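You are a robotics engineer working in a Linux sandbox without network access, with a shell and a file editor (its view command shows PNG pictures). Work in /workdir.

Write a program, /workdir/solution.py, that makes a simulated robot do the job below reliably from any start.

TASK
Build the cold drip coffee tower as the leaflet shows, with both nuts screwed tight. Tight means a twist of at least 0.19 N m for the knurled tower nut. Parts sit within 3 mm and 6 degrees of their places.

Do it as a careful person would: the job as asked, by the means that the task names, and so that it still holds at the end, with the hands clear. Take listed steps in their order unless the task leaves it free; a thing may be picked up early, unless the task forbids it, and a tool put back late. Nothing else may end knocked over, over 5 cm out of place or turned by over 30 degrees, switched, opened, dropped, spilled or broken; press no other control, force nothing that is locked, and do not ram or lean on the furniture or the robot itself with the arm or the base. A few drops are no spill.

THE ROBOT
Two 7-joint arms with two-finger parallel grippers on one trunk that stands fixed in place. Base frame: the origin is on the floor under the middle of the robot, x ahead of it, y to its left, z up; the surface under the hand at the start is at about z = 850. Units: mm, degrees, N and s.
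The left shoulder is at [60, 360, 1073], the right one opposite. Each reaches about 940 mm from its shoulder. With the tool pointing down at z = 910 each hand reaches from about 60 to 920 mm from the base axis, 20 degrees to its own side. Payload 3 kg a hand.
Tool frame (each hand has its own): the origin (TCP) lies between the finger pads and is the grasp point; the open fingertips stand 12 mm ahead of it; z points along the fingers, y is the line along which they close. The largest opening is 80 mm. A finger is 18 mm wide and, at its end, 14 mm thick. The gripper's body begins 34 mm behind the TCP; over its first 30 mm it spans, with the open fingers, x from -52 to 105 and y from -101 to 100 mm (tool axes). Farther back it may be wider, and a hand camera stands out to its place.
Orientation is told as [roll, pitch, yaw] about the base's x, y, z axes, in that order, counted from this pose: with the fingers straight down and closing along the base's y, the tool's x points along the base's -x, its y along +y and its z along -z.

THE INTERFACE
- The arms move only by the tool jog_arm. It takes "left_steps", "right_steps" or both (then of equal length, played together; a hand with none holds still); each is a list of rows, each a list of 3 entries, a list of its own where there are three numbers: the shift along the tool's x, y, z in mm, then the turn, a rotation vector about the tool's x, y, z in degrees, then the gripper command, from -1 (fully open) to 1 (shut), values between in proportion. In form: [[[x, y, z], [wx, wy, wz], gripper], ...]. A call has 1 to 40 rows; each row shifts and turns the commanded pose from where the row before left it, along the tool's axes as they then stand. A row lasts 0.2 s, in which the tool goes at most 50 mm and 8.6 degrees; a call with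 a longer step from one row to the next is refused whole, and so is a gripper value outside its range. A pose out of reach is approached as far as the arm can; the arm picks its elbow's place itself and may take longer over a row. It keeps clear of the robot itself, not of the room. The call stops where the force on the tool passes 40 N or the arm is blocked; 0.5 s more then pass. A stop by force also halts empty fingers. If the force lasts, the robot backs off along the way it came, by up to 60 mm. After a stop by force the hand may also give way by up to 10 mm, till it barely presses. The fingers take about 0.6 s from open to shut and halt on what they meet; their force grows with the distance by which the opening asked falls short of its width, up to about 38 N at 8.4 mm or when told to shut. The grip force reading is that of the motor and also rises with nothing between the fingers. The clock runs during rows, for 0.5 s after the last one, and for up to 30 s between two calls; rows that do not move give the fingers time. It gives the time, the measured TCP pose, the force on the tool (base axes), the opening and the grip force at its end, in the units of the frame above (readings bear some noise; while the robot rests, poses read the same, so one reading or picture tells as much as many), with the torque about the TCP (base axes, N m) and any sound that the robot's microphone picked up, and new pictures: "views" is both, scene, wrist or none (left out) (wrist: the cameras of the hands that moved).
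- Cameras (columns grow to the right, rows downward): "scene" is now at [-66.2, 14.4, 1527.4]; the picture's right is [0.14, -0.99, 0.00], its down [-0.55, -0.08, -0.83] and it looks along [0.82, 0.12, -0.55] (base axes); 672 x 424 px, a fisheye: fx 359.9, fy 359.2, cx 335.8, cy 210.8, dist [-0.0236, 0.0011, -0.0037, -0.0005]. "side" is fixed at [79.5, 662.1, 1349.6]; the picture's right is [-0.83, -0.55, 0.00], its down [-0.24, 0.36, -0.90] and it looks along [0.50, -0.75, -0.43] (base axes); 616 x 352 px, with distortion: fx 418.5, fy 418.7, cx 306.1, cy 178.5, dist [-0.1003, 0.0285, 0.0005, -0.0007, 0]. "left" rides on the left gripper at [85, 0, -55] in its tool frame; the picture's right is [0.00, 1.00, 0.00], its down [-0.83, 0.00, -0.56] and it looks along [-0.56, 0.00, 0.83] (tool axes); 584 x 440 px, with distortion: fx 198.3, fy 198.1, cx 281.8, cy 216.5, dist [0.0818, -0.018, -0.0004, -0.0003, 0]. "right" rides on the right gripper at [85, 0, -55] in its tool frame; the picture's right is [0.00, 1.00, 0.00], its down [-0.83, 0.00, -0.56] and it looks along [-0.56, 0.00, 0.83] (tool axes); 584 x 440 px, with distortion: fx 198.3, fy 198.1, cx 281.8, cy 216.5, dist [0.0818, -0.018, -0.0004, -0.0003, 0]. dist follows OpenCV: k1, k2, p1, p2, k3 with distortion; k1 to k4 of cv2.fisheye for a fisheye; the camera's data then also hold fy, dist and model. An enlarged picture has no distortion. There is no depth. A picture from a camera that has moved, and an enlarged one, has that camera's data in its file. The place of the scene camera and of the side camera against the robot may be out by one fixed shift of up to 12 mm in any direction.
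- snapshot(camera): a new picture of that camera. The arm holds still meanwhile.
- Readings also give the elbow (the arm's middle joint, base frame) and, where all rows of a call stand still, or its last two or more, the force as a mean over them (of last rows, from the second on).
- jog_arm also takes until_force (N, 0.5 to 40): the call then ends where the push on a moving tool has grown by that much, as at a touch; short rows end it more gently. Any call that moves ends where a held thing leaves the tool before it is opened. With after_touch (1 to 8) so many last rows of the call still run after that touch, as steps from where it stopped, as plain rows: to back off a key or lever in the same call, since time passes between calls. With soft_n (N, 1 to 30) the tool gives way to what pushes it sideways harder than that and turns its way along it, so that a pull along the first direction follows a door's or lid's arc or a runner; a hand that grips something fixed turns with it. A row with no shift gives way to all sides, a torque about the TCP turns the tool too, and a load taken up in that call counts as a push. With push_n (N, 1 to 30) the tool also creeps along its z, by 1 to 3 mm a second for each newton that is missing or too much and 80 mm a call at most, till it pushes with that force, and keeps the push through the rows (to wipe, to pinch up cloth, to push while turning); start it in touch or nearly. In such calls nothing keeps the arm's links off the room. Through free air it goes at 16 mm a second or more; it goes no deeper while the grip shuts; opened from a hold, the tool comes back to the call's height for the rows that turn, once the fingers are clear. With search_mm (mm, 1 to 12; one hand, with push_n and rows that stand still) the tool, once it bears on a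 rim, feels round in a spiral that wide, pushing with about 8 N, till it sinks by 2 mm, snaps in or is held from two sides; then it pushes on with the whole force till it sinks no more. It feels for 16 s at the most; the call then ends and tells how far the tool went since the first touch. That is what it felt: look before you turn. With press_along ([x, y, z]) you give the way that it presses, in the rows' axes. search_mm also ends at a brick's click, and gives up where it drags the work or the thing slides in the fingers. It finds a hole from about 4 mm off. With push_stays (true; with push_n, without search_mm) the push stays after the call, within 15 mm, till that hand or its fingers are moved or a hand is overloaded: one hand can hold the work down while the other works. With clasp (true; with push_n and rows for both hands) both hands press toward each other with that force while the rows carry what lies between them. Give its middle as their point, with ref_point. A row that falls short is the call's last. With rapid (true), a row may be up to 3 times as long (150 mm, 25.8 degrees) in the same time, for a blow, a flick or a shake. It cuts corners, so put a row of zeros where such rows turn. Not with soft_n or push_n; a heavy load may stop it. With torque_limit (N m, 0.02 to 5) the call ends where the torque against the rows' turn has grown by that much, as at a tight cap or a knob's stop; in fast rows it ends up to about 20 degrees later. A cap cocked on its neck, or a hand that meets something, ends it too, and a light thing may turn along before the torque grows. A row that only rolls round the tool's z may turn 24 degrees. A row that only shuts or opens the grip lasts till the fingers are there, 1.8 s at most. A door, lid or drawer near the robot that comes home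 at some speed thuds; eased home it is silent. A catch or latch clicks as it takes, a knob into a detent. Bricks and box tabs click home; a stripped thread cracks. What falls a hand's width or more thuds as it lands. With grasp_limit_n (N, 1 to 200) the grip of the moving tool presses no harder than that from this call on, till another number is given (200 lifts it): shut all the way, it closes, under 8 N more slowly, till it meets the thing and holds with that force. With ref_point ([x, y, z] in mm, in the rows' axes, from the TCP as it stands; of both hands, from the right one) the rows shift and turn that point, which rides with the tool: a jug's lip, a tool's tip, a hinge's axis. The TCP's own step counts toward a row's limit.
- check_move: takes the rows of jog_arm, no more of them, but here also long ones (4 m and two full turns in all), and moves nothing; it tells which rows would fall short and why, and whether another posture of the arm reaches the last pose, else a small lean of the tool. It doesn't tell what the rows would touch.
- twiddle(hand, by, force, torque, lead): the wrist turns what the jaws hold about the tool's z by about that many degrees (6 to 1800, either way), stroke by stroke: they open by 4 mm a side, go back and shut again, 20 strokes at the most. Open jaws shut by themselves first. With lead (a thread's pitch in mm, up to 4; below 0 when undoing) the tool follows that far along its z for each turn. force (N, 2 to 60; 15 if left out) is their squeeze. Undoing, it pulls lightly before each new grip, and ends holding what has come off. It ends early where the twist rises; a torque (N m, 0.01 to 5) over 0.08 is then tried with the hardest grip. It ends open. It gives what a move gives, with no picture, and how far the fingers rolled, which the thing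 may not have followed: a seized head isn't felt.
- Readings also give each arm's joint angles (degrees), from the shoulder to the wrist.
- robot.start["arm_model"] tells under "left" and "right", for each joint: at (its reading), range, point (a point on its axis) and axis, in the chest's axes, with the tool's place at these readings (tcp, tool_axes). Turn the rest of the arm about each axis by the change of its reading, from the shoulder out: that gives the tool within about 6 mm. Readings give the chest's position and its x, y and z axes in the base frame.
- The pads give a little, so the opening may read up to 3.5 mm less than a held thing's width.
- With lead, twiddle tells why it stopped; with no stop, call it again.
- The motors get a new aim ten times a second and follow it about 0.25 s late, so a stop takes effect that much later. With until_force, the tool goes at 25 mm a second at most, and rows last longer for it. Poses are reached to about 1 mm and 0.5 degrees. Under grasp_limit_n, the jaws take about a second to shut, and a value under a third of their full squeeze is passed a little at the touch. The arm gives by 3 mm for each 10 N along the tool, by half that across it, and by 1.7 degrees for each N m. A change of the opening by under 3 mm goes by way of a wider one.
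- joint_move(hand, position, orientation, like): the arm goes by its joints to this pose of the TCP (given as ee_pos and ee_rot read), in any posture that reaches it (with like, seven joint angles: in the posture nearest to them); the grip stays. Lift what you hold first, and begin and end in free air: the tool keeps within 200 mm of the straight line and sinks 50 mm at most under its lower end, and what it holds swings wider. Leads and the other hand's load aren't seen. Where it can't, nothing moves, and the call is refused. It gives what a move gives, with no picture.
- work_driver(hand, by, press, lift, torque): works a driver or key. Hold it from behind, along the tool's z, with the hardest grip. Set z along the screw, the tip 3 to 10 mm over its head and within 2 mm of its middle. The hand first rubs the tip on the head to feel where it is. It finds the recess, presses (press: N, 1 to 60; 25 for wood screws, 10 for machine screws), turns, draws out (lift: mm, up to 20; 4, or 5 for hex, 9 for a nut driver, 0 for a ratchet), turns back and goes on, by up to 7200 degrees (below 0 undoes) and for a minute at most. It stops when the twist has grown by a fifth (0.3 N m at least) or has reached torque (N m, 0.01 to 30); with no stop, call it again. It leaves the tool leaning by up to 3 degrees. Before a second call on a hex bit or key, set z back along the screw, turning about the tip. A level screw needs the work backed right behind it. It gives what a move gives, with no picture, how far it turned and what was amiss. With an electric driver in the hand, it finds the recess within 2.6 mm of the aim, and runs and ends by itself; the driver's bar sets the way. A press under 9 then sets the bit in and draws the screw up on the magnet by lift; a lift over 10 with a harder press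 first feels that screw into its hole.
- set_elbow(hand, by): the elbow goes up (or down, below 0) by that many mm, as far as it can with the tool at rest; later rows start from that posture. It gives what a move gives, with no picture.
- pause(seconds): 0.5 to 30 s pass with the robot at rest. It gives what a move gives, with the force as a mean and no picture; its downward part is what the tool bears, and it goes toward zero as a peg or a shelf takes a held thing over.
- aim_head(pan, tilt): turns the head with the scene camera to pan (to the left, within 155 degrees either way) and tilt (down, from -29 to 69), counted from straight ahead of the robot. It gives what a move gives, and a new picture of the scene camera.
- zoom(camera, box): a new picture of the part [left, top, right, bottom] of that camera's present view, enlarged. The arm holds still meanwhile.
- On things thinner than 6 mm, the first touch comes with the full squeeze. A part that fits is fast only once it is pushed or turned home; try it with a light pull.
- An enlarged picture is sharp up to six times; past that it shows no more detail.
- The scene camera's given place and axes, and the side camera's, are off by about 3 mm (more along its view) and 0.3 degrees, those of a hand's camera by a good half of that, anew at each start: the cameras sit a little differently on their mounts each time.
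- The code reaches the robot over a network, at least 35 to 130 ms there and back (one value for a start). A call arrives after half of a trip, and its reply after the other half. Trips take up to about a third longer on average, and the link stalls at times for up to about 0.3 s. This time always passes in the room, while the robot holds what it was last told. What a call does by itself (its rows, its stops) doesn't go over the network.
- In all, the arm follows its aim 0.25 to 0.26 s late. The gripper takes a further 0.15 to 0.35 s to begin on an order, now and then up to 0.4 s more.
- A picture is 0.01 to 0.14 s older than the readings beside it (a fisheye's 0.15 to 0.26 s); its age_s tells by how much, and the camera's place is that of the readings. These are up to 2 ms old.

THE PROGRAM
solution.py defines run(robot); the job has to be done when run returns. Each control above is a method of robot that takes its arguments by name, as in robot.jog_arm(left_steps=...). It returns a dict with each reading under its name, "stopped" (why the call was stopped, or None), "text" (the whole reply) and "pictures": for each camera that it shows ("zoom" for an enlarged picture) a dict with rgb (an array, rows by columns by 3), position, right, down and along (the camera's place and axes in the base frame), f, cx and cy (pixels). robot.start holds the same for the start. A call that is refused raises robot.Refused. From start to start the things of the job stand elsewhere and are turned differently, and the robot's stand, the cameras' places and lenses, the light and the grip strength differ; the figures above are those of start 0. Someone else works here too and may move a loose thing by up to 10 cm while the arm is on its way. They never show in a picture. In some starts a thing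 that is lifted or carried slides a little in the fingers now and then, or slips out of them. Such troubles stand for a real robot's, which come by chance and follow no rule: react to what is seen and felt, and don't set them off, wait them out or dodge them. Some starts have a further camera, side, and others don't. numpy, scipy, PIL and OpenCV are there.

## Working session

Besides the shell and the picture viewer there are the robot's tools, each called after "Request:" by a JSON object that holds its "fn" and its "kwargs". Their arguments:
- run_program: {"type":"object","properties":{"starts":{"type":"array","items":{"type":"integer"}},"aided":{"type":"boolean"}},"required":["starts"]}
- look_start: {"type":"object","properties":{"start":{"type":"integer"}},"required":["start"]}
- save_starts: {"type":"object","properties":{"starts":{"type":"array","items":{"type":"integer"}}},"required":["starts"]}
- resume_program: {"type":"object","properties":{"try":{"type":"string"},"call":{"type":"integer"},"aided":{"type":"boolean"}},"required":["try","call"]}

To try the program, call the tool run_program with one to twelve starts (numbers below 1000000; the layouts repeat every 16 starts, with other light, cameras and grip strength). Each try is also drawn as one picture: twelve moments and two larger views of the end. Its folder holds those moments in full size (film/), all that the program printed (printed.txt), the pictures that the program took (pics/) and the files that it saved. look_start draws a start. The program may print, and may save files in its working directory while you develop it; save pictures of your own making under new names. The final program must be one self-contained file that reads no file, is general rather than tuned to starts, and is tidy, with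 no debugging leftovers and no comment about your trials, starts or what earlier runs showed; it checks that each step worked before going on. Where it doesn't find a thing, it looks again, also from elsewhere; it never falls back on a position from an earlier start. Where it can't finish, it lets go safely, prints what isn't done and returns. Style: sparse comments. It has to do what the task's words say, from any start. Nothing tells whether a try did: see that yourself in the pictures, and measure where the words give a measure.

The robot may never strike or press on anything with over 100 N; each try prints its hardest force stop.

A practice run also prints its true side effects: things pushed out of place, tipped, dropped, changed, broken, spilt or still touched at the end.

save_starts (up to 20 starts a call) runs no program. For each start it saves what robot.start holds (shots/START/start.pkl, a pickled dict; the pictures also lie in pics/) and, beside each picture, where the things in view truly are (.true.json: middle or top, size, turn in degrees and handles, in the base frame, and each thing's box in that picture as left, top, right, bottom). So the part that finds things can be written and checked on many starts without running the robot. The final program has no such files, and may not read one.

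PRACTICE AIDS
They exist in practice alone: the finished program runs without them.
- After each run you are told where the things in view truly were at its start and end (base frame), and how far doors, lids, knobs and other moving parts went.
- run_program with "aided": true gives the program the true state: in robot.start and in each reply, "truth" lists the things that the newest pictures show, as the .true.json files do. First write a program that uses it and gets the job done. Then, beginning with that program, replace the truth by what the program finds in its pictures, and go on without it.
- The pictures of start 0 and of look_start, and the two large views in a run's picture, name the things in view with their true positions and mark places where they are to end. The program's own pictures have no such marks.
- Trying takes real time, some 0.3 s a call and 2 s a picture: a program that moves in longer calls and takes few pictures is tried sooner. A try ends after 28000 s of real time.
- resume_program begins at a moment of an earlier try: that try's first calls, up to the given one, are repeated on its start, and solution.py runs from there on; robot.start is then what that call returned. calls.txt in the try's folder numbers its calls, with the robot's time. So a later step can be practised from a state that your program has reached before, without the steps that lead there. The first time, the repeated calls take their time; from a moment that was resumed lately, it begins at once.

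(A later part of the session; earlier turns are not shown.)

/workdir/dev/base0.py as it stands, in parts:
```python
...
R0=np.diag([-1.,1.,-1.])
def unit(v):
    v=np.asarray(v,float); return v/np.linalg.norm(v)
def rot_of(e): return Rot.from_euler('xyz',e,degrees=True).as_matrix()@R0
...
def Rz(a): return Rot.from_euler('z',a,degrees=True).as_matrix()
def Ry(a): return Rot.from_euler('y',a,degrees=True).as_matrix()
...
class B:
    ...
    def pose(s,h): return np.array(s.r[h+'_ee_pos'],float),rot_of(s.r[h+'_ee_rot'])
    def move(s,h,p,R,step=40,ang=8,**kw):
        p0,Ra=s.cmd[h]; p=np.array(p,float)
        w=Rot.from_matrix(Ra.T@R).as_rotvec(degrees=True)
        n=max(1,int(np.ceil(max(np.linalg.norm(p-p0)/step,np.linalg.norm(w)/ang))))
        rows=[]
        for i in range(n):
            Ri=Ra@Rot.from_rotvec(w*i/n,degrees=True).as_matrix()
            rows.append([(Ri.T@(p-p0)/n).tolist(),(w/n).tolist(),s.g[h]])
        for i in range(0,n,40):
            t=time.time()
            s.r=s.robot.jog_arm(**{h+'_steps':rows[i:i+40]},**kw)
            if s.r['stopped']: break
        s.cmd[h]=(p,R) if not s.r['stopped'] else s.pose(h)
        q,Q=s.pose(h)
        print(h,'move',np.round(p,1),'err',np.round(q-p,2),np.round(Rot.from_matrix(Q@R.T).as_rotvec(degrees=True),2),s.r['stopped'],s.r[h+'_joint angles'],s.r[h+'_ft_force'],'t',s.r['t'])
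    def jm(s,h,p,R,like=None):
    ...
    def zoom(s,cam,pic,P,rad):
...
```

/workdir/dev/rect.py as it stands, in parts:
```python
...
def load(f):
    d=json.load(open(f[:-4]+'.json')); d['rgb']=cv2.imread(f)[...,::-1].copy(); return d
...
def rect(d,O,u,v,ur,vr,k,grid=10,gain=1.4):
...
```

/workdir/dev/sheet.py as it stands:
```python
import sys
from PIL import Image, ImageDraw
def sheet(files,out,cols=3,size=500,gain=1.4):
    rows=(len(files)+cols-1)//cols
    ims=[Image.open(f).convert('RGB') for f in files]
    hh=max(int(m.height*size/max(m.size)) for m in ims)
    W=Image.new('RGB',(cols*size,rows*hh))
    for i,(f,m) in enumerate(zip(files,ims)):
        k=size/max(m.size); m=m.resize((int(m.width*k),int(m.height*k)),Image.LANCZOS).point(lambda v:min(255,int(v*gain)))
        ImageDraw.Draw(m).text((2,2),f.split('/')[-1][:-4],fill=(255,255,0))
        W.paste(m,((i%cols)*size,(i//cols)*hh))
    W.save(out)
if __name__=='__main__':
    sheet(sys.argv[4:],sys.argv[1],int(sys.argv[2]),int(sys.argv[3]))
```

View /workdir/pics/s.png

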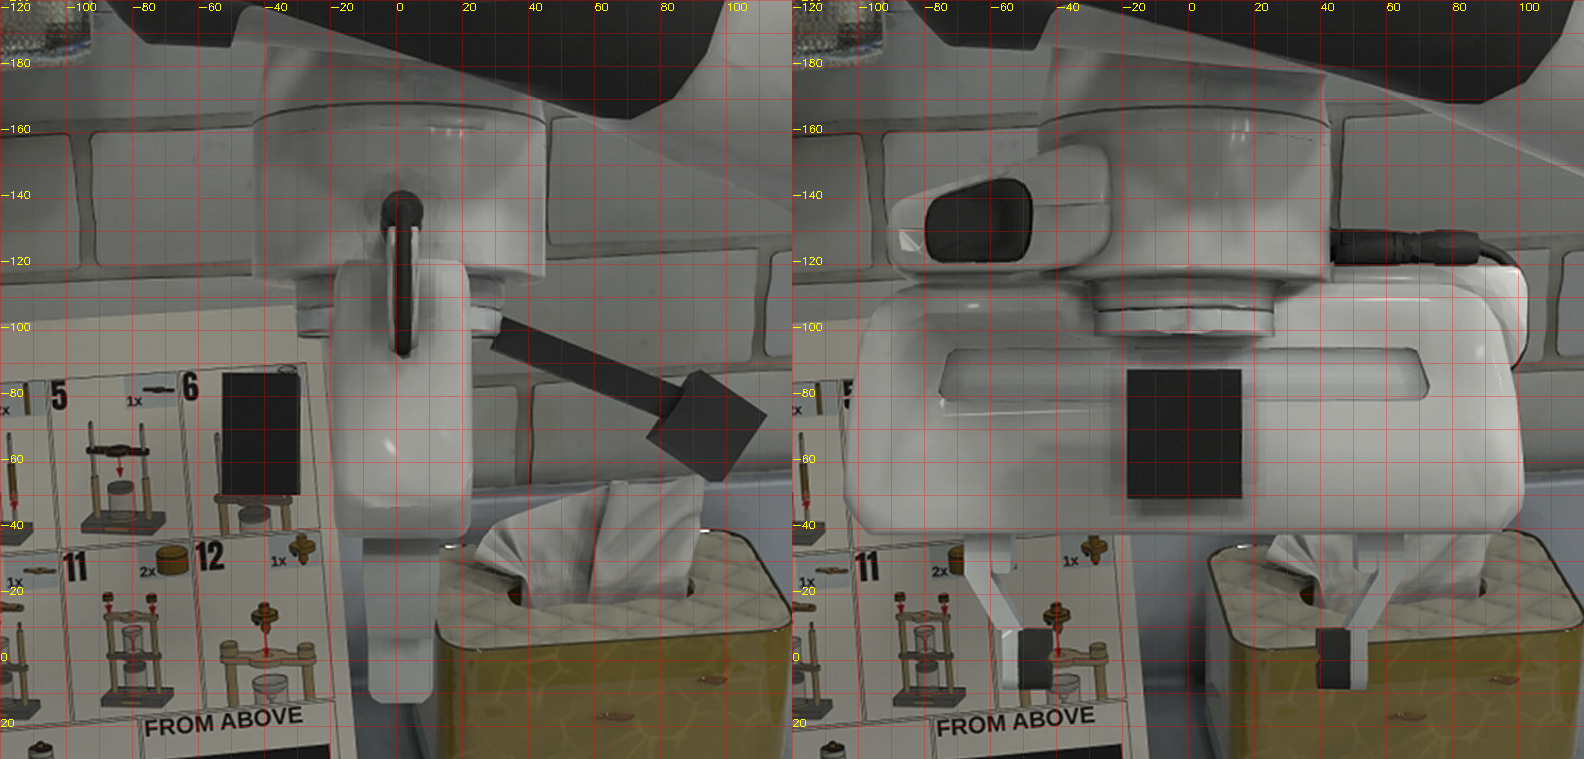

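Request:
{"fn": "run_program", "kwargs": {"starts": [0], "aided": true}}

```text
start 0: the program ran to its end; ended at 17 s after 36 calls; force stops 0; side effects: none; picture: runs/005_start0/film.png
truly, at the start (base frame, mm): tower base middle [513.0, -92.0, 979.0], turned 20.0 degrees; glass carafe middle [765.0, -240.0, 886.0], turned 10.0 degrees; carafe funnel middle [687.0, -112.0, 858.0], turned -34.0 degrees; brass column middle [695.0, 240.0, 908.0], turned -90.0 degrees; brass column middle [695.0, 190.0, 908.0], turned -90.0 degrees; brass column middle [695.0, 140.0, 908.0], turned -90.0 degrees; brass column middle [695.0, 90.0, 908.0], turned -90.0 degrees; dark shelf middle [615.0, 165.0, 873.0], turned -90.0 degrees; pale shelf middle [525.0, 165.0, 873.0], turned -90.0 degrees; grounds glass middle [574.0, -308.0, 894.0], turned -14.0 degrees; filter disc middle [682.0, -437.0, 874.0], turned -88.0 degrees; drip spreader middle [820.0, -105.0, 858.0], turned -83.0 degrees; drip valve middle [485.0, -253.0, 882.0], turned -180.0 degrees; tank bung middle [465.0, 235.0, 864.0], turned 109.0 degrees; water tank middle [610.0, -224.0, 904.0], turned -45.0 degrees; tank lid middle [566.0, -413.0, 870.0], turned -123.0 degrees
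truly, at the end (base frame, mm): tower base middle [513.0, -92.0, 979.0], turned 20.0 degrees; glass carafe middle [765.0, -240.0, 886.0], turned 10.0 degrees; carafe funnel middle [687.0, -112.0, 858.0], turned -34.0 degrees; brass column middle [695.0, 240.0, 908.0], turned -90.0 degrees; brass column middle [695.0, 190.0, 908.0], turned -90.0 degrees; brass column middle [695.0, 140.0, 908.0], turned -90.0 degrees; brass column middle [695.0, 90.0, 908.0], turned -90.0 degrees; dark shelf middle [615.0, 165.0, 873.0], turned -90.0 degrees; pale shelf middle [525.0, 165.0, 873.0], turned -90.0 degrees; grounds glass middle [574.0, -308.0, 894.0], turned -14.0 degrees; filter disc middle [682.0, -437.0, 874.0], turned -88.0 degrees; drip spreader middle [820.0, -105.0, 858.0], turned -83.0 degrees; drip valve middle [485.0, -253.0, 882.0], turned -180.0 degrees; tank bung middle [465.0, 235.0, 864.0], turned 109.0 degrees; water tank middle [610.0, -224.0, 904.0], turned -45.0 degrees; tank lid middle [566.0, -413.0, 870.0], turned -123.0 degrees
left move [485. 300. 975.] err [ 0.4  0.4 -0.2] [ 0.  -0.1  0. ] None [6.5, -12.1, 1.4, 147.9, 0.4, 44.1, 7.6] [-0.3, 0.5, -0.1] t 1.8
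left move [ 615.  165. 1045.] err [-0.8 -0.3  1.5] [ 0.1  0.1 -0. ] None [12.0, 8.3, 7.8, 111.8, -1.4, 60.2, 20.4] [-0.1, -0.2, 0.4] t 4.3
zoom refused -5.775902847028519 is not a number from 0 to 440
zoom refused -78.31081476730354 is not a number from 0 to 584
zoom refused 110813.93043259326 is not a number from 0 to 584
left move [ 600.  400. 1200.] err [-3.1  1.6  0.4] [-0.1  0.  -0.1] None [-0.3, -4.4, -4.0, 104.6, -0.2, 79.8, -4.3] [-0.6, 0.1, -0.1] t 7.3
right move [ 600. -300. 1200.] err [-0.1 -0.8 -1.6] [0.2 0.  0. ] None [8.9, -3.6, -2.6, 104.0, 0.0, 79.6, 6.2] [1.0, 0.3, 0.1] t 8.7
right move [ 465. -300.  995.] err [-0.6 -0.3  1.5] [ 0.  -0.1  0. ] None [9.3, -18.2, -0.9, 150.2, -0.4, 47.9, 8.7] [-0.9, -0.2, -0.2] t 10.8
zoom refused -196441089.17293212 is not a number from 0 to 584
right move [ 645. -300. 1025.] err [-1.1  0.4  2. ] [0.  0.2 0. ] None [7.9, 9.2, -2.1, 113.4, 0.4, 57.5, 5.6] [0.8, 0.6, 1.7] t 13.4
zoom refused -74.1943409530046 is not a number from 0 to 440
right move [ 760. -260. 1050.] err [ 0.3 -0.3  0.2] [-0.1  0.1  0. ] None [9.0, 30.2, -1.2, 78.8, 0.6, 71.1, 7.8] [-0.6, 0.0, -0.6] t 15.6
right move [ 775. -200.  985.] err [ 0.2 -0.7 -1.3] [0. 0. 0.] None [12.6, 38.2, -0.1, 75.7, 0.0, 66.2, 12.5] [0.2, -0.6, -0.2] t 16.9
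```

```bash
cd /workdir/runs/005*/pics; ls *zoom.png | tr '\n' ' '; python3 /workdir/dev/sheet.py /workdir/pics/s.png 6 310 *zoom.png; mkdir -p /workdir/keep; cp -r /workdir/runs/005*/pics /workdir/keep/005; cp -r /workdir/runs/004*/pics /workdir/keep/004
```

```text
002_zoom.png 003_zoom.png 004_zoom.png 005_zoom.png 006_zoom.png 008_zoom.png 009_zoom.png 010_zoom.png 015_zoom.png 016_zoom.png 017_zoom.png 018_zoom.png 019_zoom.png 020_zoom.png 021_zoom.png 024_zoom.png 025_zoom.png 026_zoom.png 027_zoom.png 028_zoom.png 031_zoom.png 032_zoom.png 033_zoom.png 
```

View /workdir/pics/s.png

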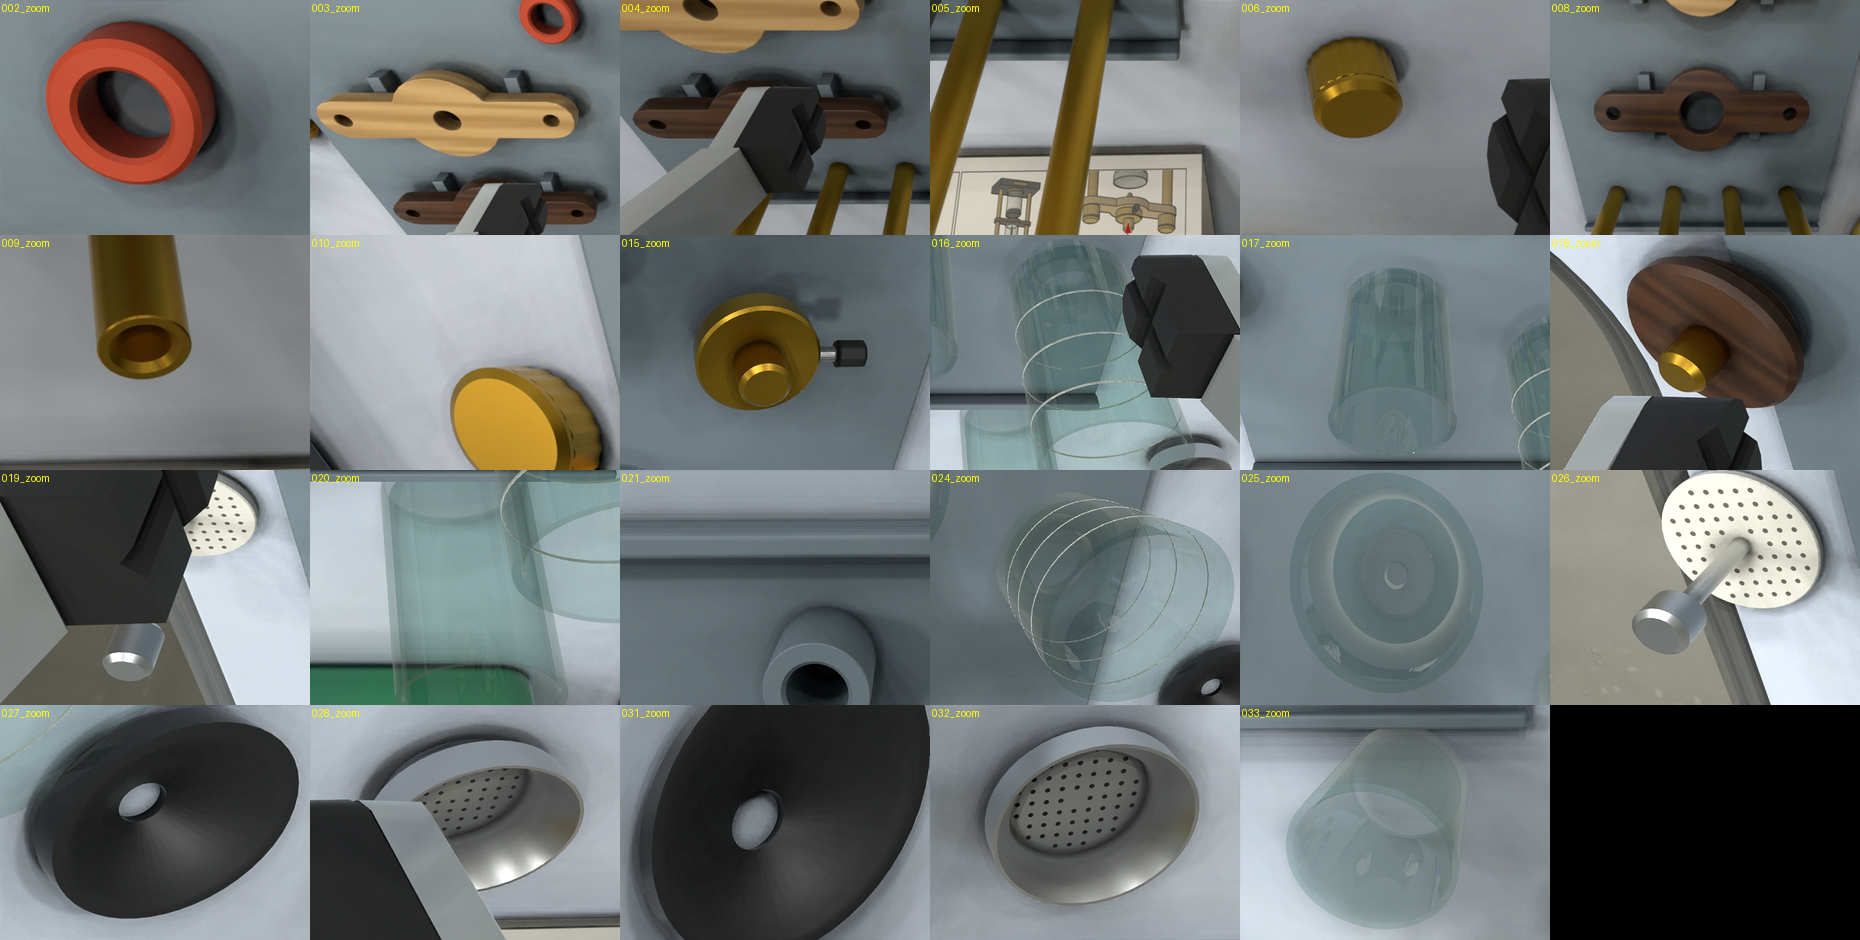

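```bash
cd /workdir; python3 - <<'EOF'
import sys; sys.path.insert(0,'dev')
from rect import *; from base0 import *
d=load('keep/005/006_zoom.png'); print(d['rgb'].shape)
def back(d,u,v,z):
    r=np.array(d['along'])+np.array(d['right'])*(u-d['cx'])/d['f']+np.array(d['down'])*(v-d['cy'])/d['f']
    return np.array(d['position'])+r*(z-d['position'][2])/r[2]
k=584/310
print(back(d,(1358-1240)*k,114*k,868))
for s in range(6):
    st=pickle.load(open(f'shots/{s}/start.pkl','rb'))
    for h in('left','right'):
        p=st['pictures'][h]; R=rot_of(st[h+'_ee_rot'])
        print(s,h,st[h+'_ee_pos'],st[h+'_ee_rot'],np.round(R.T@(p['position']-st[h+'_ee_pos']),1),np.round(R.T@p['along'],3),p['f'],p['rgb'].shape,p['cx'],p['cy'],p.get('dist'),p.get('model'))
    print({k:(v['rgb'].shape,v['f'],v.get('model'),v['position']) for k,v in st['pictures'].items() if k in('scene','side')},st['chest position'])
EOF
cat dev/base0.py > solution.py; cat >> solution.py <<'EOF'
def run(robot):
    b=B(robot)
    r=robot.aim_head(pan=0,tilt=35); sc=r['pictures']['scene']
    T={t['name']:t for t in robot.start['truth']+r['truth']}
    log=[]
    def show(h,n,dz,yaw=0,op=-1):
        if isinstance(n,str): g=np.array(T[n]['centre']); g[2]=T[n]['foot_top_z'][1]-dz
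        else: g=np.array(n,float)
        R=Rz(yaw)@R0; up=np.array([g[0],g[1],1230.]); b.g[h]=op
        b.move(h,up,R); b.move(h,g+[0,0,50],R); b.move(h,g,R,step=10)
        b.g[h]=1; b.move(h,g,R,grasp_limit_n=20,views='wrist'); w=b.r['pictures'][h]; b.zoom(h,w,g,45)
        print('GRIP',n,b.r[h+'_width'],b.r[h+'_grasp_force'])
        b.move(h,up,R)
        P=np.array([430,-60 if h=='right' else 60,1270.]); d=unit(P-[0,0,20]-sc['position'])
        el=np.degrees(np.arcsin(-d[2])); az=np.degrees(np.arctan2(d[1],d[0]))
        b.move(h,P,Rz(az)@Ry(el)@R0,views='wrist'); w=b.r['pictures'][h]
        b.r=robot.pause(seconds=2); print('GRIP weight',b.r[h+'_mean force'],b.r[h+'_width'])
        p,Q=b.pose(h); b.zoom(h,w,p,45)
        z=b.zoom('scene',sc,p+Q[:,2]*25,70); log.append((n,p,Q,z))
        b.move(h,P,Rz(az)@Ry(el+25)@R0); b.zoom('scene',sc,p+Q[:,2]*25,70)
        b.move(h,up,R); b.move(h,g+[0,0,30],R); b.move(h,g,R,step=5)
        b.g[h]=op; b.move(h,g,R); b.move(h,up,R)
    if T['tower base']['yaw']==20:
        show('right','filter disc',4,op=0); b.move('right',[550,-400,1230],R0)
        show('left',[695,240,945],0,op=.3); show('left',[616,361,865],0,op=-.5)
    else:
        show('right','drip valve',4,op=0);show('right','tank lid',4,op=0);show('right','grounds glass',8);show('right','water tank',8)
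        show('right','drip spreader',2,yaw=30);show('right','carafe funnel',2)
    pickle.dump(log,open('log.pkl','wb'))
EOF
sed -i "s/^        print(h,'move'/        if s.r['stopped']: print(h,'move'/" solution.py
```

```text
(443, 584, 3)
[608.07672745 355.60123216 868.        ]
0 left [628.9, 299.0, 1136.0] [0.0, 0.0, 0.0] [ 85.2  -0.3 -55.4] [-0.561 -0.002  0.828] 198.3 (440, 584, 3) 281.8 216.5 [ 0.0818 -0.018  -0.0004 -0.0003  0.    ] radial
0 right [593.7, -149.2, 1206.8] [0.0, 0.0, 0.0] [ 85.   -0.5 -54.2] [-0.562 -0.003  0.827] 198.3 (440, 584, 3) 281.8 216.5 [ 0.0818 -0.018  -0.0004 -0.0003  0.    ] radial
{'scene': ((424, 672, 3), 359.9, 'fisheye', array([ -66.2,   14.4, 1527.4])), 'side': ((352, 616, 3), 418.5, 'radial', array([  79.5,  662.1, 1349.6]))} [0.0, -0.1, 1072.9]
1 left [476.8, 307.6, 1136.5] [0.0, 0.0, 0.0] [ 84.8  -0.4 -55.7] [-0.563  0.     0.826] 198.3 (440, 584, 3) 281.8 216.5 [ 0.0818 -0.018  -0.0004 -0.0003  0.    ] radial
1 right [625.9, -100.4, 1176.3] [0.0, 0.0, 0.0] [ 84.7  -0.2 -54.3] [-0.563  0.     0.826] 198.3 (440, 584, 3) 281.8 216.5 [ 0.0818 -0.018  -0.0004 -0.0003  0.    ] radial
{'scene': ((424, 672, 3), 359.9, 'fisheye', array([ -67.6,    8.8, 1522.2])), 'side': ((352, 616, 3), 438.2, 'radial', array([ 208.5, -863.2, 1166. ]))} [0.2, 0.1, 1073.1]
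2 left [640.5, 228.7, 1147.4] [0.0, 0.0, 0.0] [ 85.2   0.2 -55.7] [-0.563  0.     0.826] 198.3 (440, 584, 3) 281.8 216.5 [ 0.0818 -0.018  -0.0004 -0.0003  0.    ] radial
2 right [490.7, -172.6, 1206.5] [0.0, 0.0, 0.0] [ 85.3  -0.3 -54. ] [-0.563  0.     0.827] 198.3 (440, 584, 3) 281.8 216.5 [ 0.0818 -0.018  -0.0004 -0.0003  0.    ] radial
{'scene': ((424, 672, 3), 359.9, 'fisheye', array([ -79.9,  -36.8, 1512. ])), 'side': ((352, 616, 3), 411.0, 'radial', array([ 129.8,  678. , 1391.5]))} [0.3, 0.1, 1073.1]
3 left [551.5, 227.2, 1163.8] [0.0, 0.0, 0.0] [ 84.7  -0.4 -55.9] [-0.562 -0.     0.827] 198.3 (440, 584, 3) 281.8 216.5 [ 0.0818 -0.018  -0.0004 -0.0003  0.    ] radial
3 right [626.6, -284.2, 1169.1] [0.0, 0.0, 0.0] [ 84.5   0.1 -54.4] [-0.562  0.     0.827] 198.3 (440, 584, 3) 281.8 216.5 [ 0.0818 -0.018  -0.0004 -0.0003  0.    ] radial
{'scene': ((424, 672, 3), 359.9, 'fisheye', array([-7.0300e+01,  7.0000e-01,  1.5155e+03])), 'side': ((352, 616, 3), 438.2, 'radial', array([  95.1, -784.5, 1351.1]))} [-0.1, 0.1, 1073.1]
4 left [544.5, 326.6, 1178.8] [0.0, 0.0, 0.0] [ 84.3   0.2 -55.8] [-0.562 -0.001  0.827] 198.3 (440, 584, 3) 281.8 216.5 [ 0.0818 -0.018  -0.0004 -0.0003  0.    ] radial
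4 right [475.1, -97.8, 1179.2] [0.0, 0.0, 0.0] [ 84.6   0.4 -54.2] [-0.562 -0.001  0.827] 198.3 (440, 584, 3) 281.8 216.5 [ 0.0818 -0.018  -0.0004 -0.0003  0.    ] radial
{'scene': ((424, 672, 3), 359.9, 'fisheye', array([ -80.4,   17.9, 1501.9])), 'side': ((352, 616, 3), 438.2, 'radial', array([  63.5, -725. , 1340.2]))} [-0.0, -0.2, 1073.2]
5 left [506.7, 209.5, 1182.6] [0.0, 0.0, 0.0] [ 85.2   0.2 -55.7] [-0.561  0.     0.828] 198.3 (440, 584, 3) 281.8 216.5 [ 0.0818 -0.018  -0.0004 -0.0003  0.    ] radial
5 right [598.4, -273.0, 1173.5] [0.0, 0.0, 0.0] [ 85.4  -0.1 -54.5] [-0.561  0.     0.828] 198.3 (440, 584, 3) 281.8 216.5 [ 0.0818 -0.018  -0.0004 -0.0003  0.    ] radial
{'scene': ((424, 672, 3), 359.9, 'fisheye', array([ -77.5,   -4.2, 1503.6])), 'side': ((352, 616, 3), 407.9, 'radial', array([ 372.5, -965.8, 1277. ]))} [0.0, -0.1, 1073.0]
```

```bash
cd /workdir; sed -i 's/\[616,361,865\]/[608,356,865]/' solution.py
```

```text
(no output)
```

Request:
{"fn": "run_program", "kwargs": {"starts": [0,11], "aided": true}}

```text
start 0: the program ran to its end; ended at 92 s after 53 calls; force stops 0; side effects: none; picture: runs/006_start0/film.png
truly, at the start (base frame, mm): tower base middle [513.0, -92.0, 979.0], turned 20.0 degrees; glass carafe middle [765.0, -240.0, 886.0], turned 10.0 degrees; carafe funnel middle [687.0, -112.0, 858.0], turned -34.0 degrees; brass column middle [695.0, 240.0, 908.0], turned -90.0 degrees; brass column middle [695.0, 190.0, 908.0], turned -90.0 degrees; brass column middle [695.0, 140.0, 908.0], turned -90.0 degrees; brass column middle [695.0, 90.0, 908.0], turned -90.0 degrees; dark shelf middle [615.0, 165.0, 873.0], turned -90.0 degrees; pale shelf middle [525.0, 165.0, 873.0], turned -90.0 degrees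; grounds glass middle [574.0, -308.0, 894.0], turned -14.0 degrees; filter disc middle [682.0, -437.0, 874.0], turned -88.0 degrees; drip spreader middle [820.0, -105.0, 858.0], turned -83.0 degrees; drip valve middle [485.0, -253.0, 882.0], turned -180.0 degrees; tank bung middle [465.0, 235.0, 864.0], turned 109.0 degrees; water tank middle [610.0, -224.0, 904.0], turned -45.0 degrees; tank lid middle [566.0, -413.0, 870.0], turned -123.0 degrees
truly, at the end (base frame, mm): tower base middle [513.0, -92.0, 979.0], turned 20.0 degrees; glass carafe middle [765.0, -240.0, 886.0], turned 10.0 degrees; carafe funnel middle [687.0, -112.0, 858.0], turned -34.0 degrees; brass column middle [695.0, 240.0, 908.0], turned -90.0 degrees; brass column middle [695.0, 190.0, 908.0], turned -90.0 degrees; brass column middle [695.0, 140.0, 908.0], turned -90.0 degrees; brass column middle [695.0, 90.0, 908.0], turned -90.0 degrees; dark shelf middle [615.0, 165.0, 873.0], turned -90.0 degrees; pale shelf middle [525.0, 165.0, 873.0], turned -90.0 degrees; grounds glass middle [574.0, -308.0, 894.0], turned -14.0 degrees; filter disc middle [682.0, -438.0, 874.0], turned -88.0 degrees; drip spreader middle [820.0, -105.0, 858.0], turned -83.0 degrees; drip valve middle [485.0, -253.0, 882.0], turned -180.0 degrees; tank bung middle [465.0, 235.0, 864.0], turned 109.0 degrees; water tank middle [610.0, -224.0, 904.0], turned -45.0 degrees; tank lid middle [566.0, -413.0, 870.0], turned -123.0 degrees
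GRIP filter disc 12.3 19.4
GRIP weight [0.1, 0.02, -0.17] 12.3
GRIP [695, 240, 945] 14.7 19.5
GRIP weight [0.14, 0.1, -0.94] 14.7
GRIP [608, 356, 865] 25.1 17.0
GRIP weight [-0.04, 0.21, -0.66] 24.6

start 11: the program ran to its end; ended at 175 s after 103 calls; force stops 0; side effects: none; picture: runs/006_start11/film.png
truly, at the start (base frame, mm): tower base middle [653.0, 26.0, 979.0], turned -4.0 degrees; glass carafe middle [510.0, -96.0, 894.0], turned -80.0 degrees; carafe funnel middle [450.0, 26.0, 858.0], turned -150.0 degrees; brass column middle [693.0, 332.0, 908.0], turned -90.0 degrees; brass column middle [693.0, 282.0, 908.0], turned -90.0 degrees; brass column middle [693.0, 232.0, 908.0], turned -90.0 degrees; brass column middle [694.0, 182.0, 908.0], turned -90.0 degrees; dark shelf middle [613.0, 256.0, 873.0], turned -90.0 degrees; pale shelf middle [523.0, 256.0, 873.0], turned -90.0 degrees; grounds glass middle [681.0, -209.0, 894.0], turned -89.0 degrees; filter disc middle [841.0, -75.0, 874.0], turned 142.0 degrees; drip spreader middle [790.0, -318.0, 858.0], turned 104.0 degrees; drip valve middle [449.0, -178.0, 882.0], turned -58.0 degrees; tank bung middle [445.0, 301.0, 864.0], turned -178.0 degrees; water tank middle [833.0, -205.0, 896.0], turned -27.0 degrees; tank lid middle [586.0, -299.0, 871.0], turned 123.0 degrees
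truly, at the end (base frame, mm): tower base middle [653.0, 26.0, 979.0], turned -4.0 degrees; glass carafe middle [510.0, -96.0, 894.0], turned -80.0 degrees; carafe funnel middle [450.0, 26.0, 858.0], turned -150.0 degrees; brass column middle [693.0, 332.0, 908.0], turned -90.0 degrees; brass column middle [693.0, 282.0, 908.0], turned -90.0 degrees; brass column middle [693.0, 232.0, 908.0], turned -90.0 degrees; brass column middle [694.0, 182.0, 908.0], turned -90.0 degrees; dark shelf middle [613.0, 256.0, 873.0], turned -90.0 degrees; pale shelf middle [523.0, 256.0, 873.0], turned -90.0 degrees; grounds glass middle [681.0, -205.0, 894.0], turned -89.0 degrees; filter disc middle [841.0, -75.0, 874.0], turned 142.0 degrees; drip spreader middle [790.0, -318.0, 858.0], turned 104.0 degrees; drip valve middle [413.0, -181.0, 868.0], turned -139.0 degrees; tank bung middle [445.0, 301.0, 864.0], turned -178.0 degrees; water tank middle [866.0, -271.0, 896.0], turned -27.0 degrees; tank lid middle [586.0, -297.0, 871.0], turned 124.0 degrees
GRIP drip valve 15.8 14.5
GRIP weight [-0.08, 0.21, -1.2] 15.8
GRIP tank lid 15.2 16.7
GRIP weight [0.05, 0.02, -0.41] 15.2
GRIP grounds glass 49.9 16.1
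GRIP weight [0.16, -0.18, -1.07] 49.9
GRIP water tank 0.0 19.2
GRIP weight [-0.11, -0.02, 0.01] 0.0
GRIP drip spreader 0.1 20.5
GRIP weight [-0.13, 0.05, 0.01] 0.1
GRIP carafe funnel 0.0 21.3
GRIP weight [-0.09, 0.09, -0.16] 0.0
```

```bash
cd /workdir; ls runs; for r in runs/006* runs/007*; do ls $r; ls $r/pics/*zoom.png | wc -l; done
```

```text
002_start0
003_start0
004_start0
005_start0
006_start0
006_start11
calls.txt
film
film.png
log.pkl
pics
printed.txt
solution.py
12
calls.txt
film
film.png
log.pkl
pics
printed.txt
solution.py
24
0ls: cannot access 'runs/007*': No such file or directory
ls: cannot access 'runs/007*/pics/*zoom.png': No such file or directory
```

```bash
cd /workdir; ls -la --time-style=full-iso runs/006*/printed.txt; cp -r runs/006_start0 keep/; cp -r runs/006_start11 keep/; cd runs/006_start11/pics; python3 /workdir/dev/sheet.py /workdir/pics/s.png 8 240 *zoom.png ../../006_start0/pics/*zoom.png
```

```text
-rw-r--r-- 1 agent agent 199 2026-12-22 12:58:43.047713246 +0000 runs/006_start0/printed.txt
-rw-r--r-- 1 agent agent 382 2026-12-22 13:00:04.655859221 +0000 runs/006_start11/printed.txt
```

View /workdir/pics/s.png

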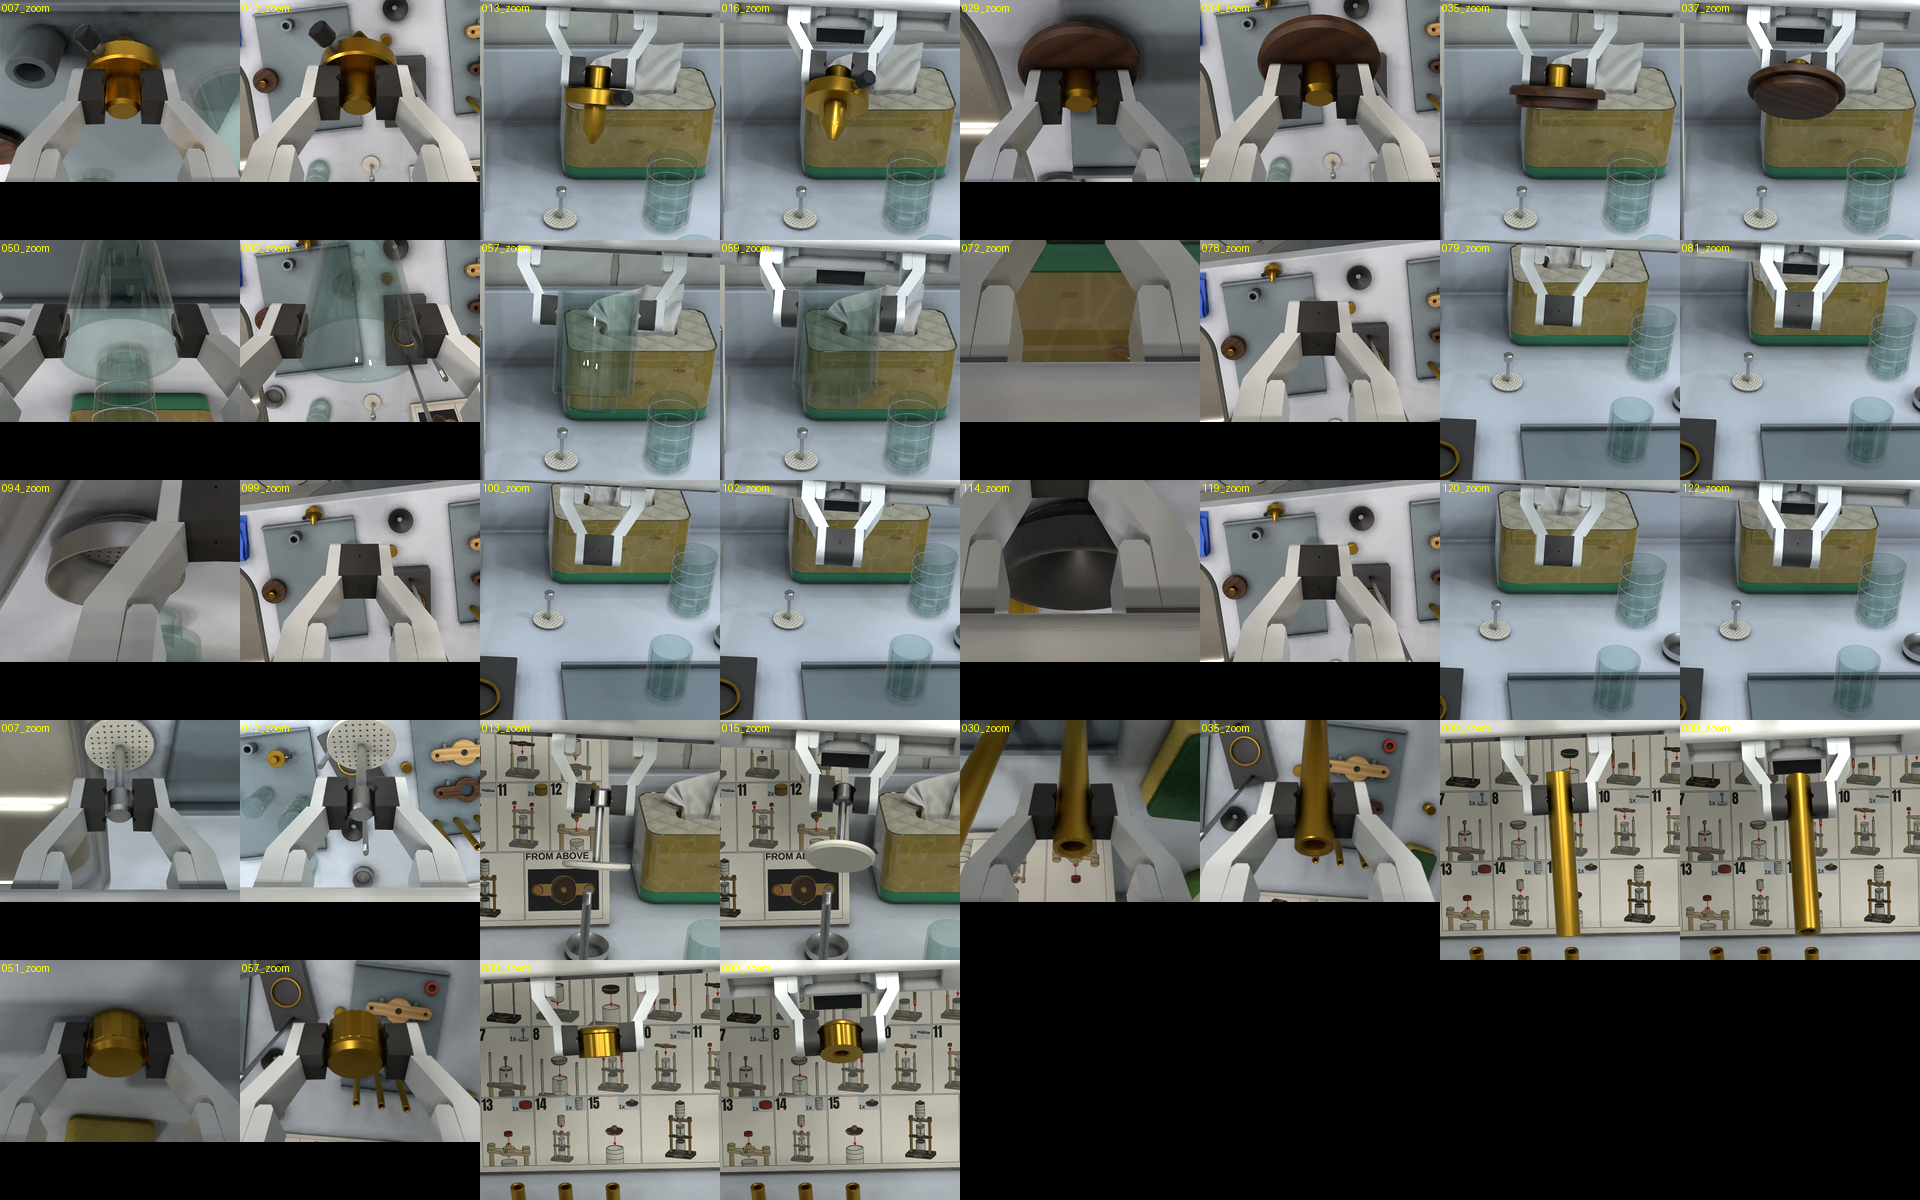

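```bash
cd /workdir; cat > /tmp/a.py <<'EOF'
import sys; sys.path.insert(0,'/workdir/dev')
from rect import *; from base0 import *
L=pickle.load(open('keep/006_start11/log.pkl','rb'))[:3]+pickle.load(open('keep/006_start0/log.pkl','rb'))
o=[]
for n,p,Q,z in L:
    if isinstance(n,list) and n[0]==695: continue
    o.append(rect(z,p,Q[:,1],Q[:,2],(-40,40),(-15,70),7,grid=5,gain=1.3))
z=load('keep/006_start11/pics/013_zoom.png')
d=unit(np.array([833,-205,896])-z['position']); u=unit(np.cross(d,[0,0,1]))
o.append(rect(z,[833,-205,850],u,[0,0,-1],(-40,40),(-60,25),7,grid=500,gain=1.5))
cv2.imwrite('/workdir/pics/s.png',np.vstack([np.hstack(o[:3]),np.hstack(o[3:])])[...,::-1])
EOF
python3 /tmp/a.py
```

```text
(no output)
```

View /workdir/pics/s.png

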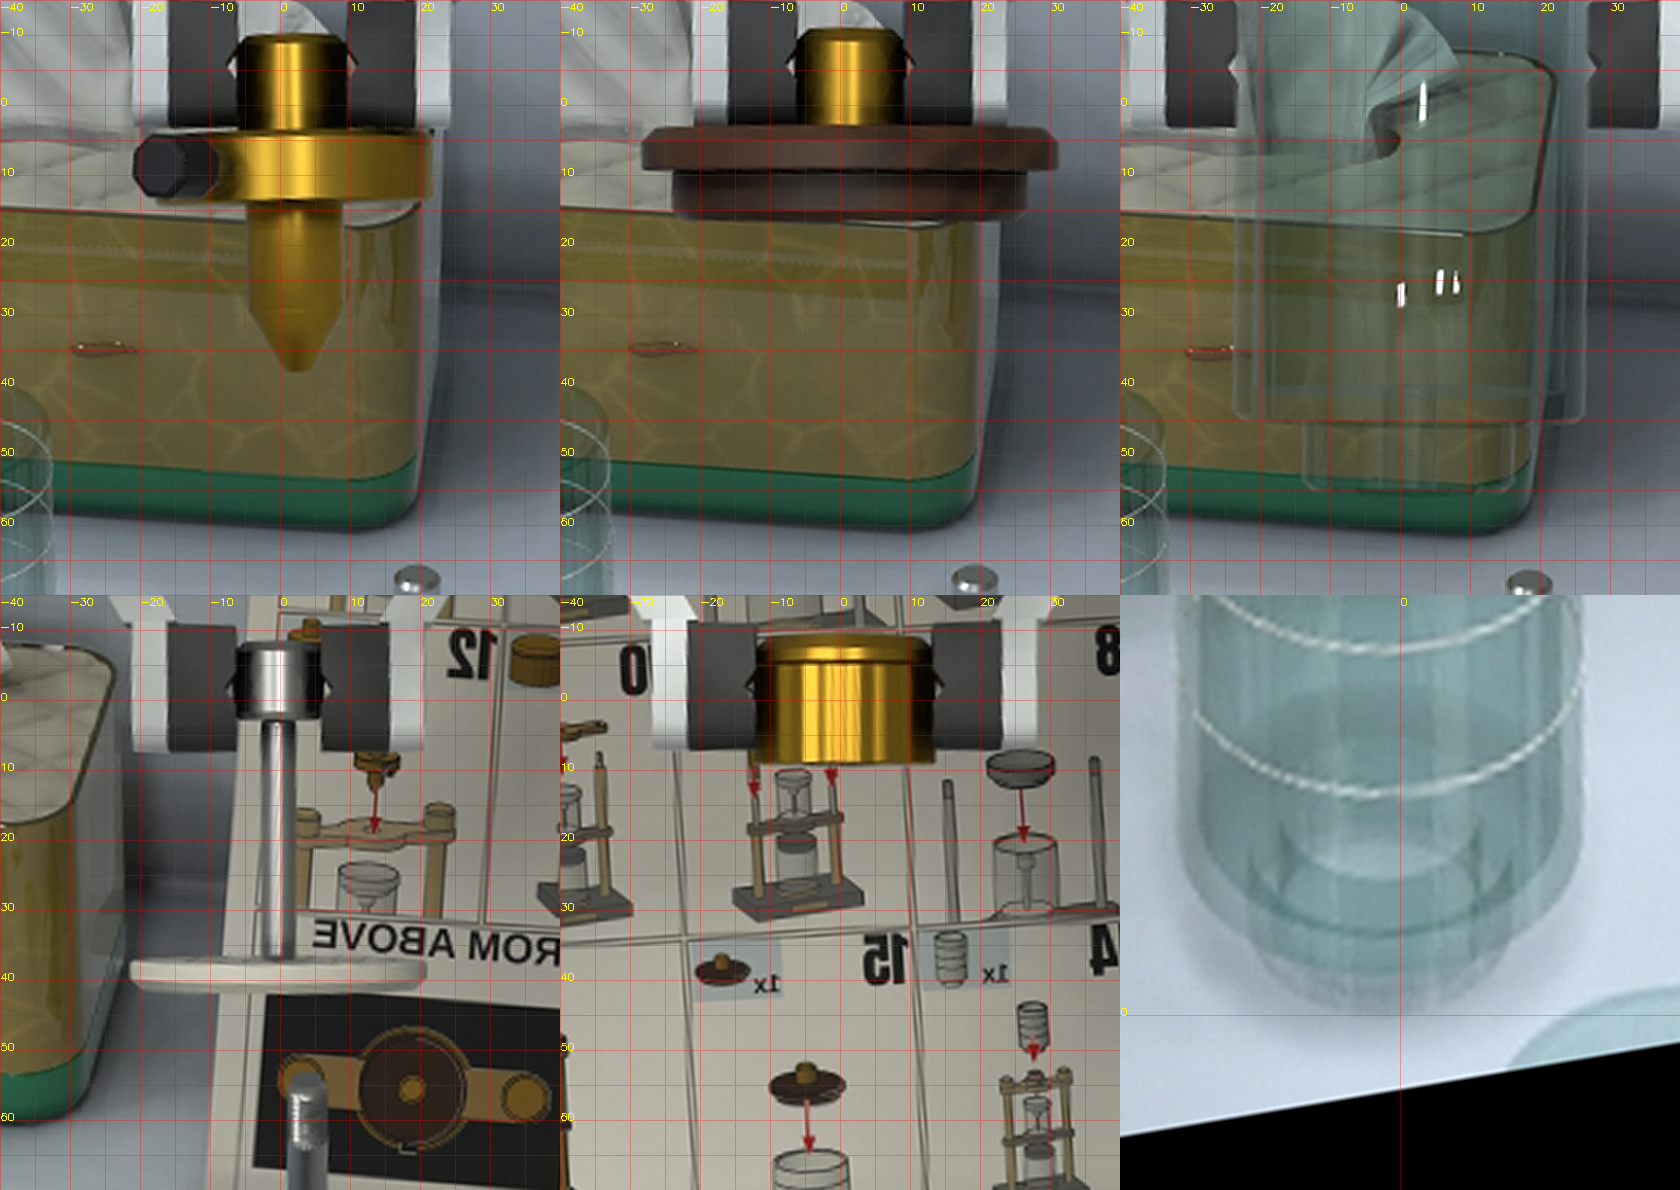

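```bash
cd /workdir
cat > /tmp/a.py <<'EOF'
import sys; sys.path.insert(0,'/workdir/dev')
from base0 import *
st=pickle.load(open('shots/0/start.pkl','rb'))
def fk(h,q):
    m=st['arm_model'][h]; R=np.eye(3); t=np.zeros(3); A=[];P=[]
    for a,p,d in zip(m['axis'],m['point'],np.array(q)-m['at']):
        a=unit(a);p=np.array(p); A.append(R@a); P.append(R@p+t)
        r=Rot.from_rotvec(a*d,degrees=True).as_matrix(); t=t+R@(p-r@p); R=R@r
    p=R@m['tcp']+t
    J=np.array([np.r_[np.cross(a,p-x),a] for a,x in zip(A,P)]).T
    return p+st['chest position'],R@np.array(m['tool_axes']).T,J
def sim(h,q,p,R,W=np.ones(7)):
    q=np.array(q,float); p0,Ra,_=fk(h,q); w=Rot.from_matrix(R@Ra.T).as_rotvec()
    for s in np.r_[np.linspace(0,1,30),1,1]:
        a,b,J=fk(h,q); e=np.r_[p0+(p-p0)*s-a,Rot.from_matrix(Rot.from_rotvec(w*s).as_matrix()@Ra@b.T).as_rotvec()]
        q+=np.degrees(W*(np.linalg.pinv(J*W)@e))
    return q
seq={'right':[[16.8,2.1,4.9,95.9,-0.2,82,21.7],[8.9, -3.6, -2.6, 104.0, 0.0, 79.6, 6.2],[9.3, -18.2, -0.9, 150.2, -0.4, 47.9, 8.7],[7.9, 9.2, -2.1, 113.4, 0.4, 57.5, 5.6],[9.0, 30.2, -1.2, 78.8, 0.6, 71.1, 7.8],[12.6, 38.2, -0.1, 75.7, 0.0, 66.2, 12.5]],
'left':[[5.8, 2.0, 0.3, 106.4, 0.0, 71.6, 6.1],[6.5, -12.1, 1.4, 147.9, 0.4, 44.1, 7.6],[12.0, 8.3, 7.8, 111.8, -1.4, 60.2, 20.4],[-0.3, -4.4, -4.0, 104.6, -0.2, 79.8, -4.3]]}
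s2=[[16.8,2.1,4.9,95.9,-0.2,82,21.7],[17.8, 9.0, 6.6, 86.4, 12.7, 106.1, 33.7],[86.4, 40.8, -92.7, 82.8, 44.7, 122.6, 98.5],[84.1, 24.4, -76.2, 84.5, 31.4, 113.8, 18.4],[79.5, 18.6, -67.0, 85.6, 26.5, 110.9, -22.9],[74.6, 15.3, -59.5, 85.9, 23.7, 109.6, -65.5],[70.9, 14.2, -54.5, 85.8, 22.2, 109.1, -109.2],[64.6, 12.6, -46.8, 85.9, 20.6, 108.6, -152.9],[76.0, 10.1, -56.2, 72.1, 8.4, 102.1, 22.1]]
for h,S in list(seq.items())+[('right',s2)]:
    for a,b in zip(S,S[1:]):
        p,R,_=fk(h,b); print(np.round(p,1),b,np.round(sim(h,a,p,R),1))
EOF
python3 /tmp/a.py
```

```text
[ 599.8 -300.9 1198.2] [8.9, -3.6, -2.6, 104.0, 0.0, 79.6, 6.2] [  9.3  -3.6  -3.  104.   -0.   79.6   6.2]
[ 464.1 -300.5  996.3] [9.3, -18.2, -0.9, 150.2, -0.4, 47.9, 8.7] [  9.6 -18.2  -1.2 150.2  -0.5  47.9   8.8]
[ 644.4 -299.9 1027.2] [7.9, 9.2, -2.1, 113.4, 0.4, 57.5, 5.6] [  8.2   9.2  -2.4 113.4   0.5  57.5   5.6]
[ 760.8 -260.6 1050.4] [9.0, 30.2, -1.2, 78.8, 0.6, 71.1, 7.8] [ 9.  30.2 -1.3 78.8  0.6 71.1  7.8]
[ 775.  -201.5  982.9] [12.6, 38.2, -0.1, 75.7, 0.0, 66.2, 12.5] [12.7 38.2 -0.2 75.7  0.1 66.2 12.5]
[485.6 301.  974.6] [6.5, -12.1, 1.4, 147.9, 0.4, 44.1, 7.6] [  6.6 -12.1   1.3 147.9   0.4  44.1   7.6]
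[ 614.3  164.2 1045.8] [12.0, 8.3, 7.8, 111.8, -1.4, 60.2, 20.4] [ 12.1   8.3   7.7 111.8  -1.4  60.2  20.4]
[ 596.9  401.5 1200.4] [-0.3, -4.4, -4.0, 104.6, -0.2, 79.8, -4.3] [ -0.2  -4.4  -4.1 104.6  -0.2  79.8  -4.3]
[ 521.3 -100.3 1200.1] [17.8, 9.0, 6.6, 86.4, 12.7, 106.1, 33.7] [ 17.9   9.    6.5  86.4  12.7 106.1  33.7]
[ 519.8 -100.  1200.3] [86.4, 40.8, -92.7, 82.8, 44.7, 122.6, 98.5] [ 22.3   8.8   1.7  86.5  13.5 106.3 123.4]
[ 519.8  -99.3 1201.2] [84.1, 24.4, -76.2, 84.5, 31.4, 113.8, 18.4] [ 84.2  24.5 -76.4  84.5  31.5 113.9  18.3]
[ 520.2 -100.8 1199.2] [79.5, 18.6, -67.0, 85.6, 26.5, 110.9, -22.9] [ 79.9  18.9 -67.6  85.6  26.8 111.  -23.1]
[ 519.8 -100.8 1200.9] [74.6, 15.3, -59.5, 85.9, 23.7, 109.6, -65.5] [ 74.8  15.4 -59.7  85.9  23.8 109.6 -65.6]
[ 520.3  -99.7 1199.8] [70.9, 14.2, -54.5, 85.8, 22.2, 109.1, -109.2] [  70.1   13.9  -53.4   85.8   21.9  109.  -109. ]
[ 520.5 -100.4 1199.3] [64.6, 12.6, -46.8, 85.9, 20.6, 108.6, -152.9] [  66.5   13.1  -49.2   85.8   21.1  108.8 -153.4]
[ 560.2 -101.  1329.3] [76.0, 10.1, -56.2, 72.1, 8.4, 102.1, 22.1] [ 74.2   9.6 -53.8  72.1   7.8 102.   22.5]
```

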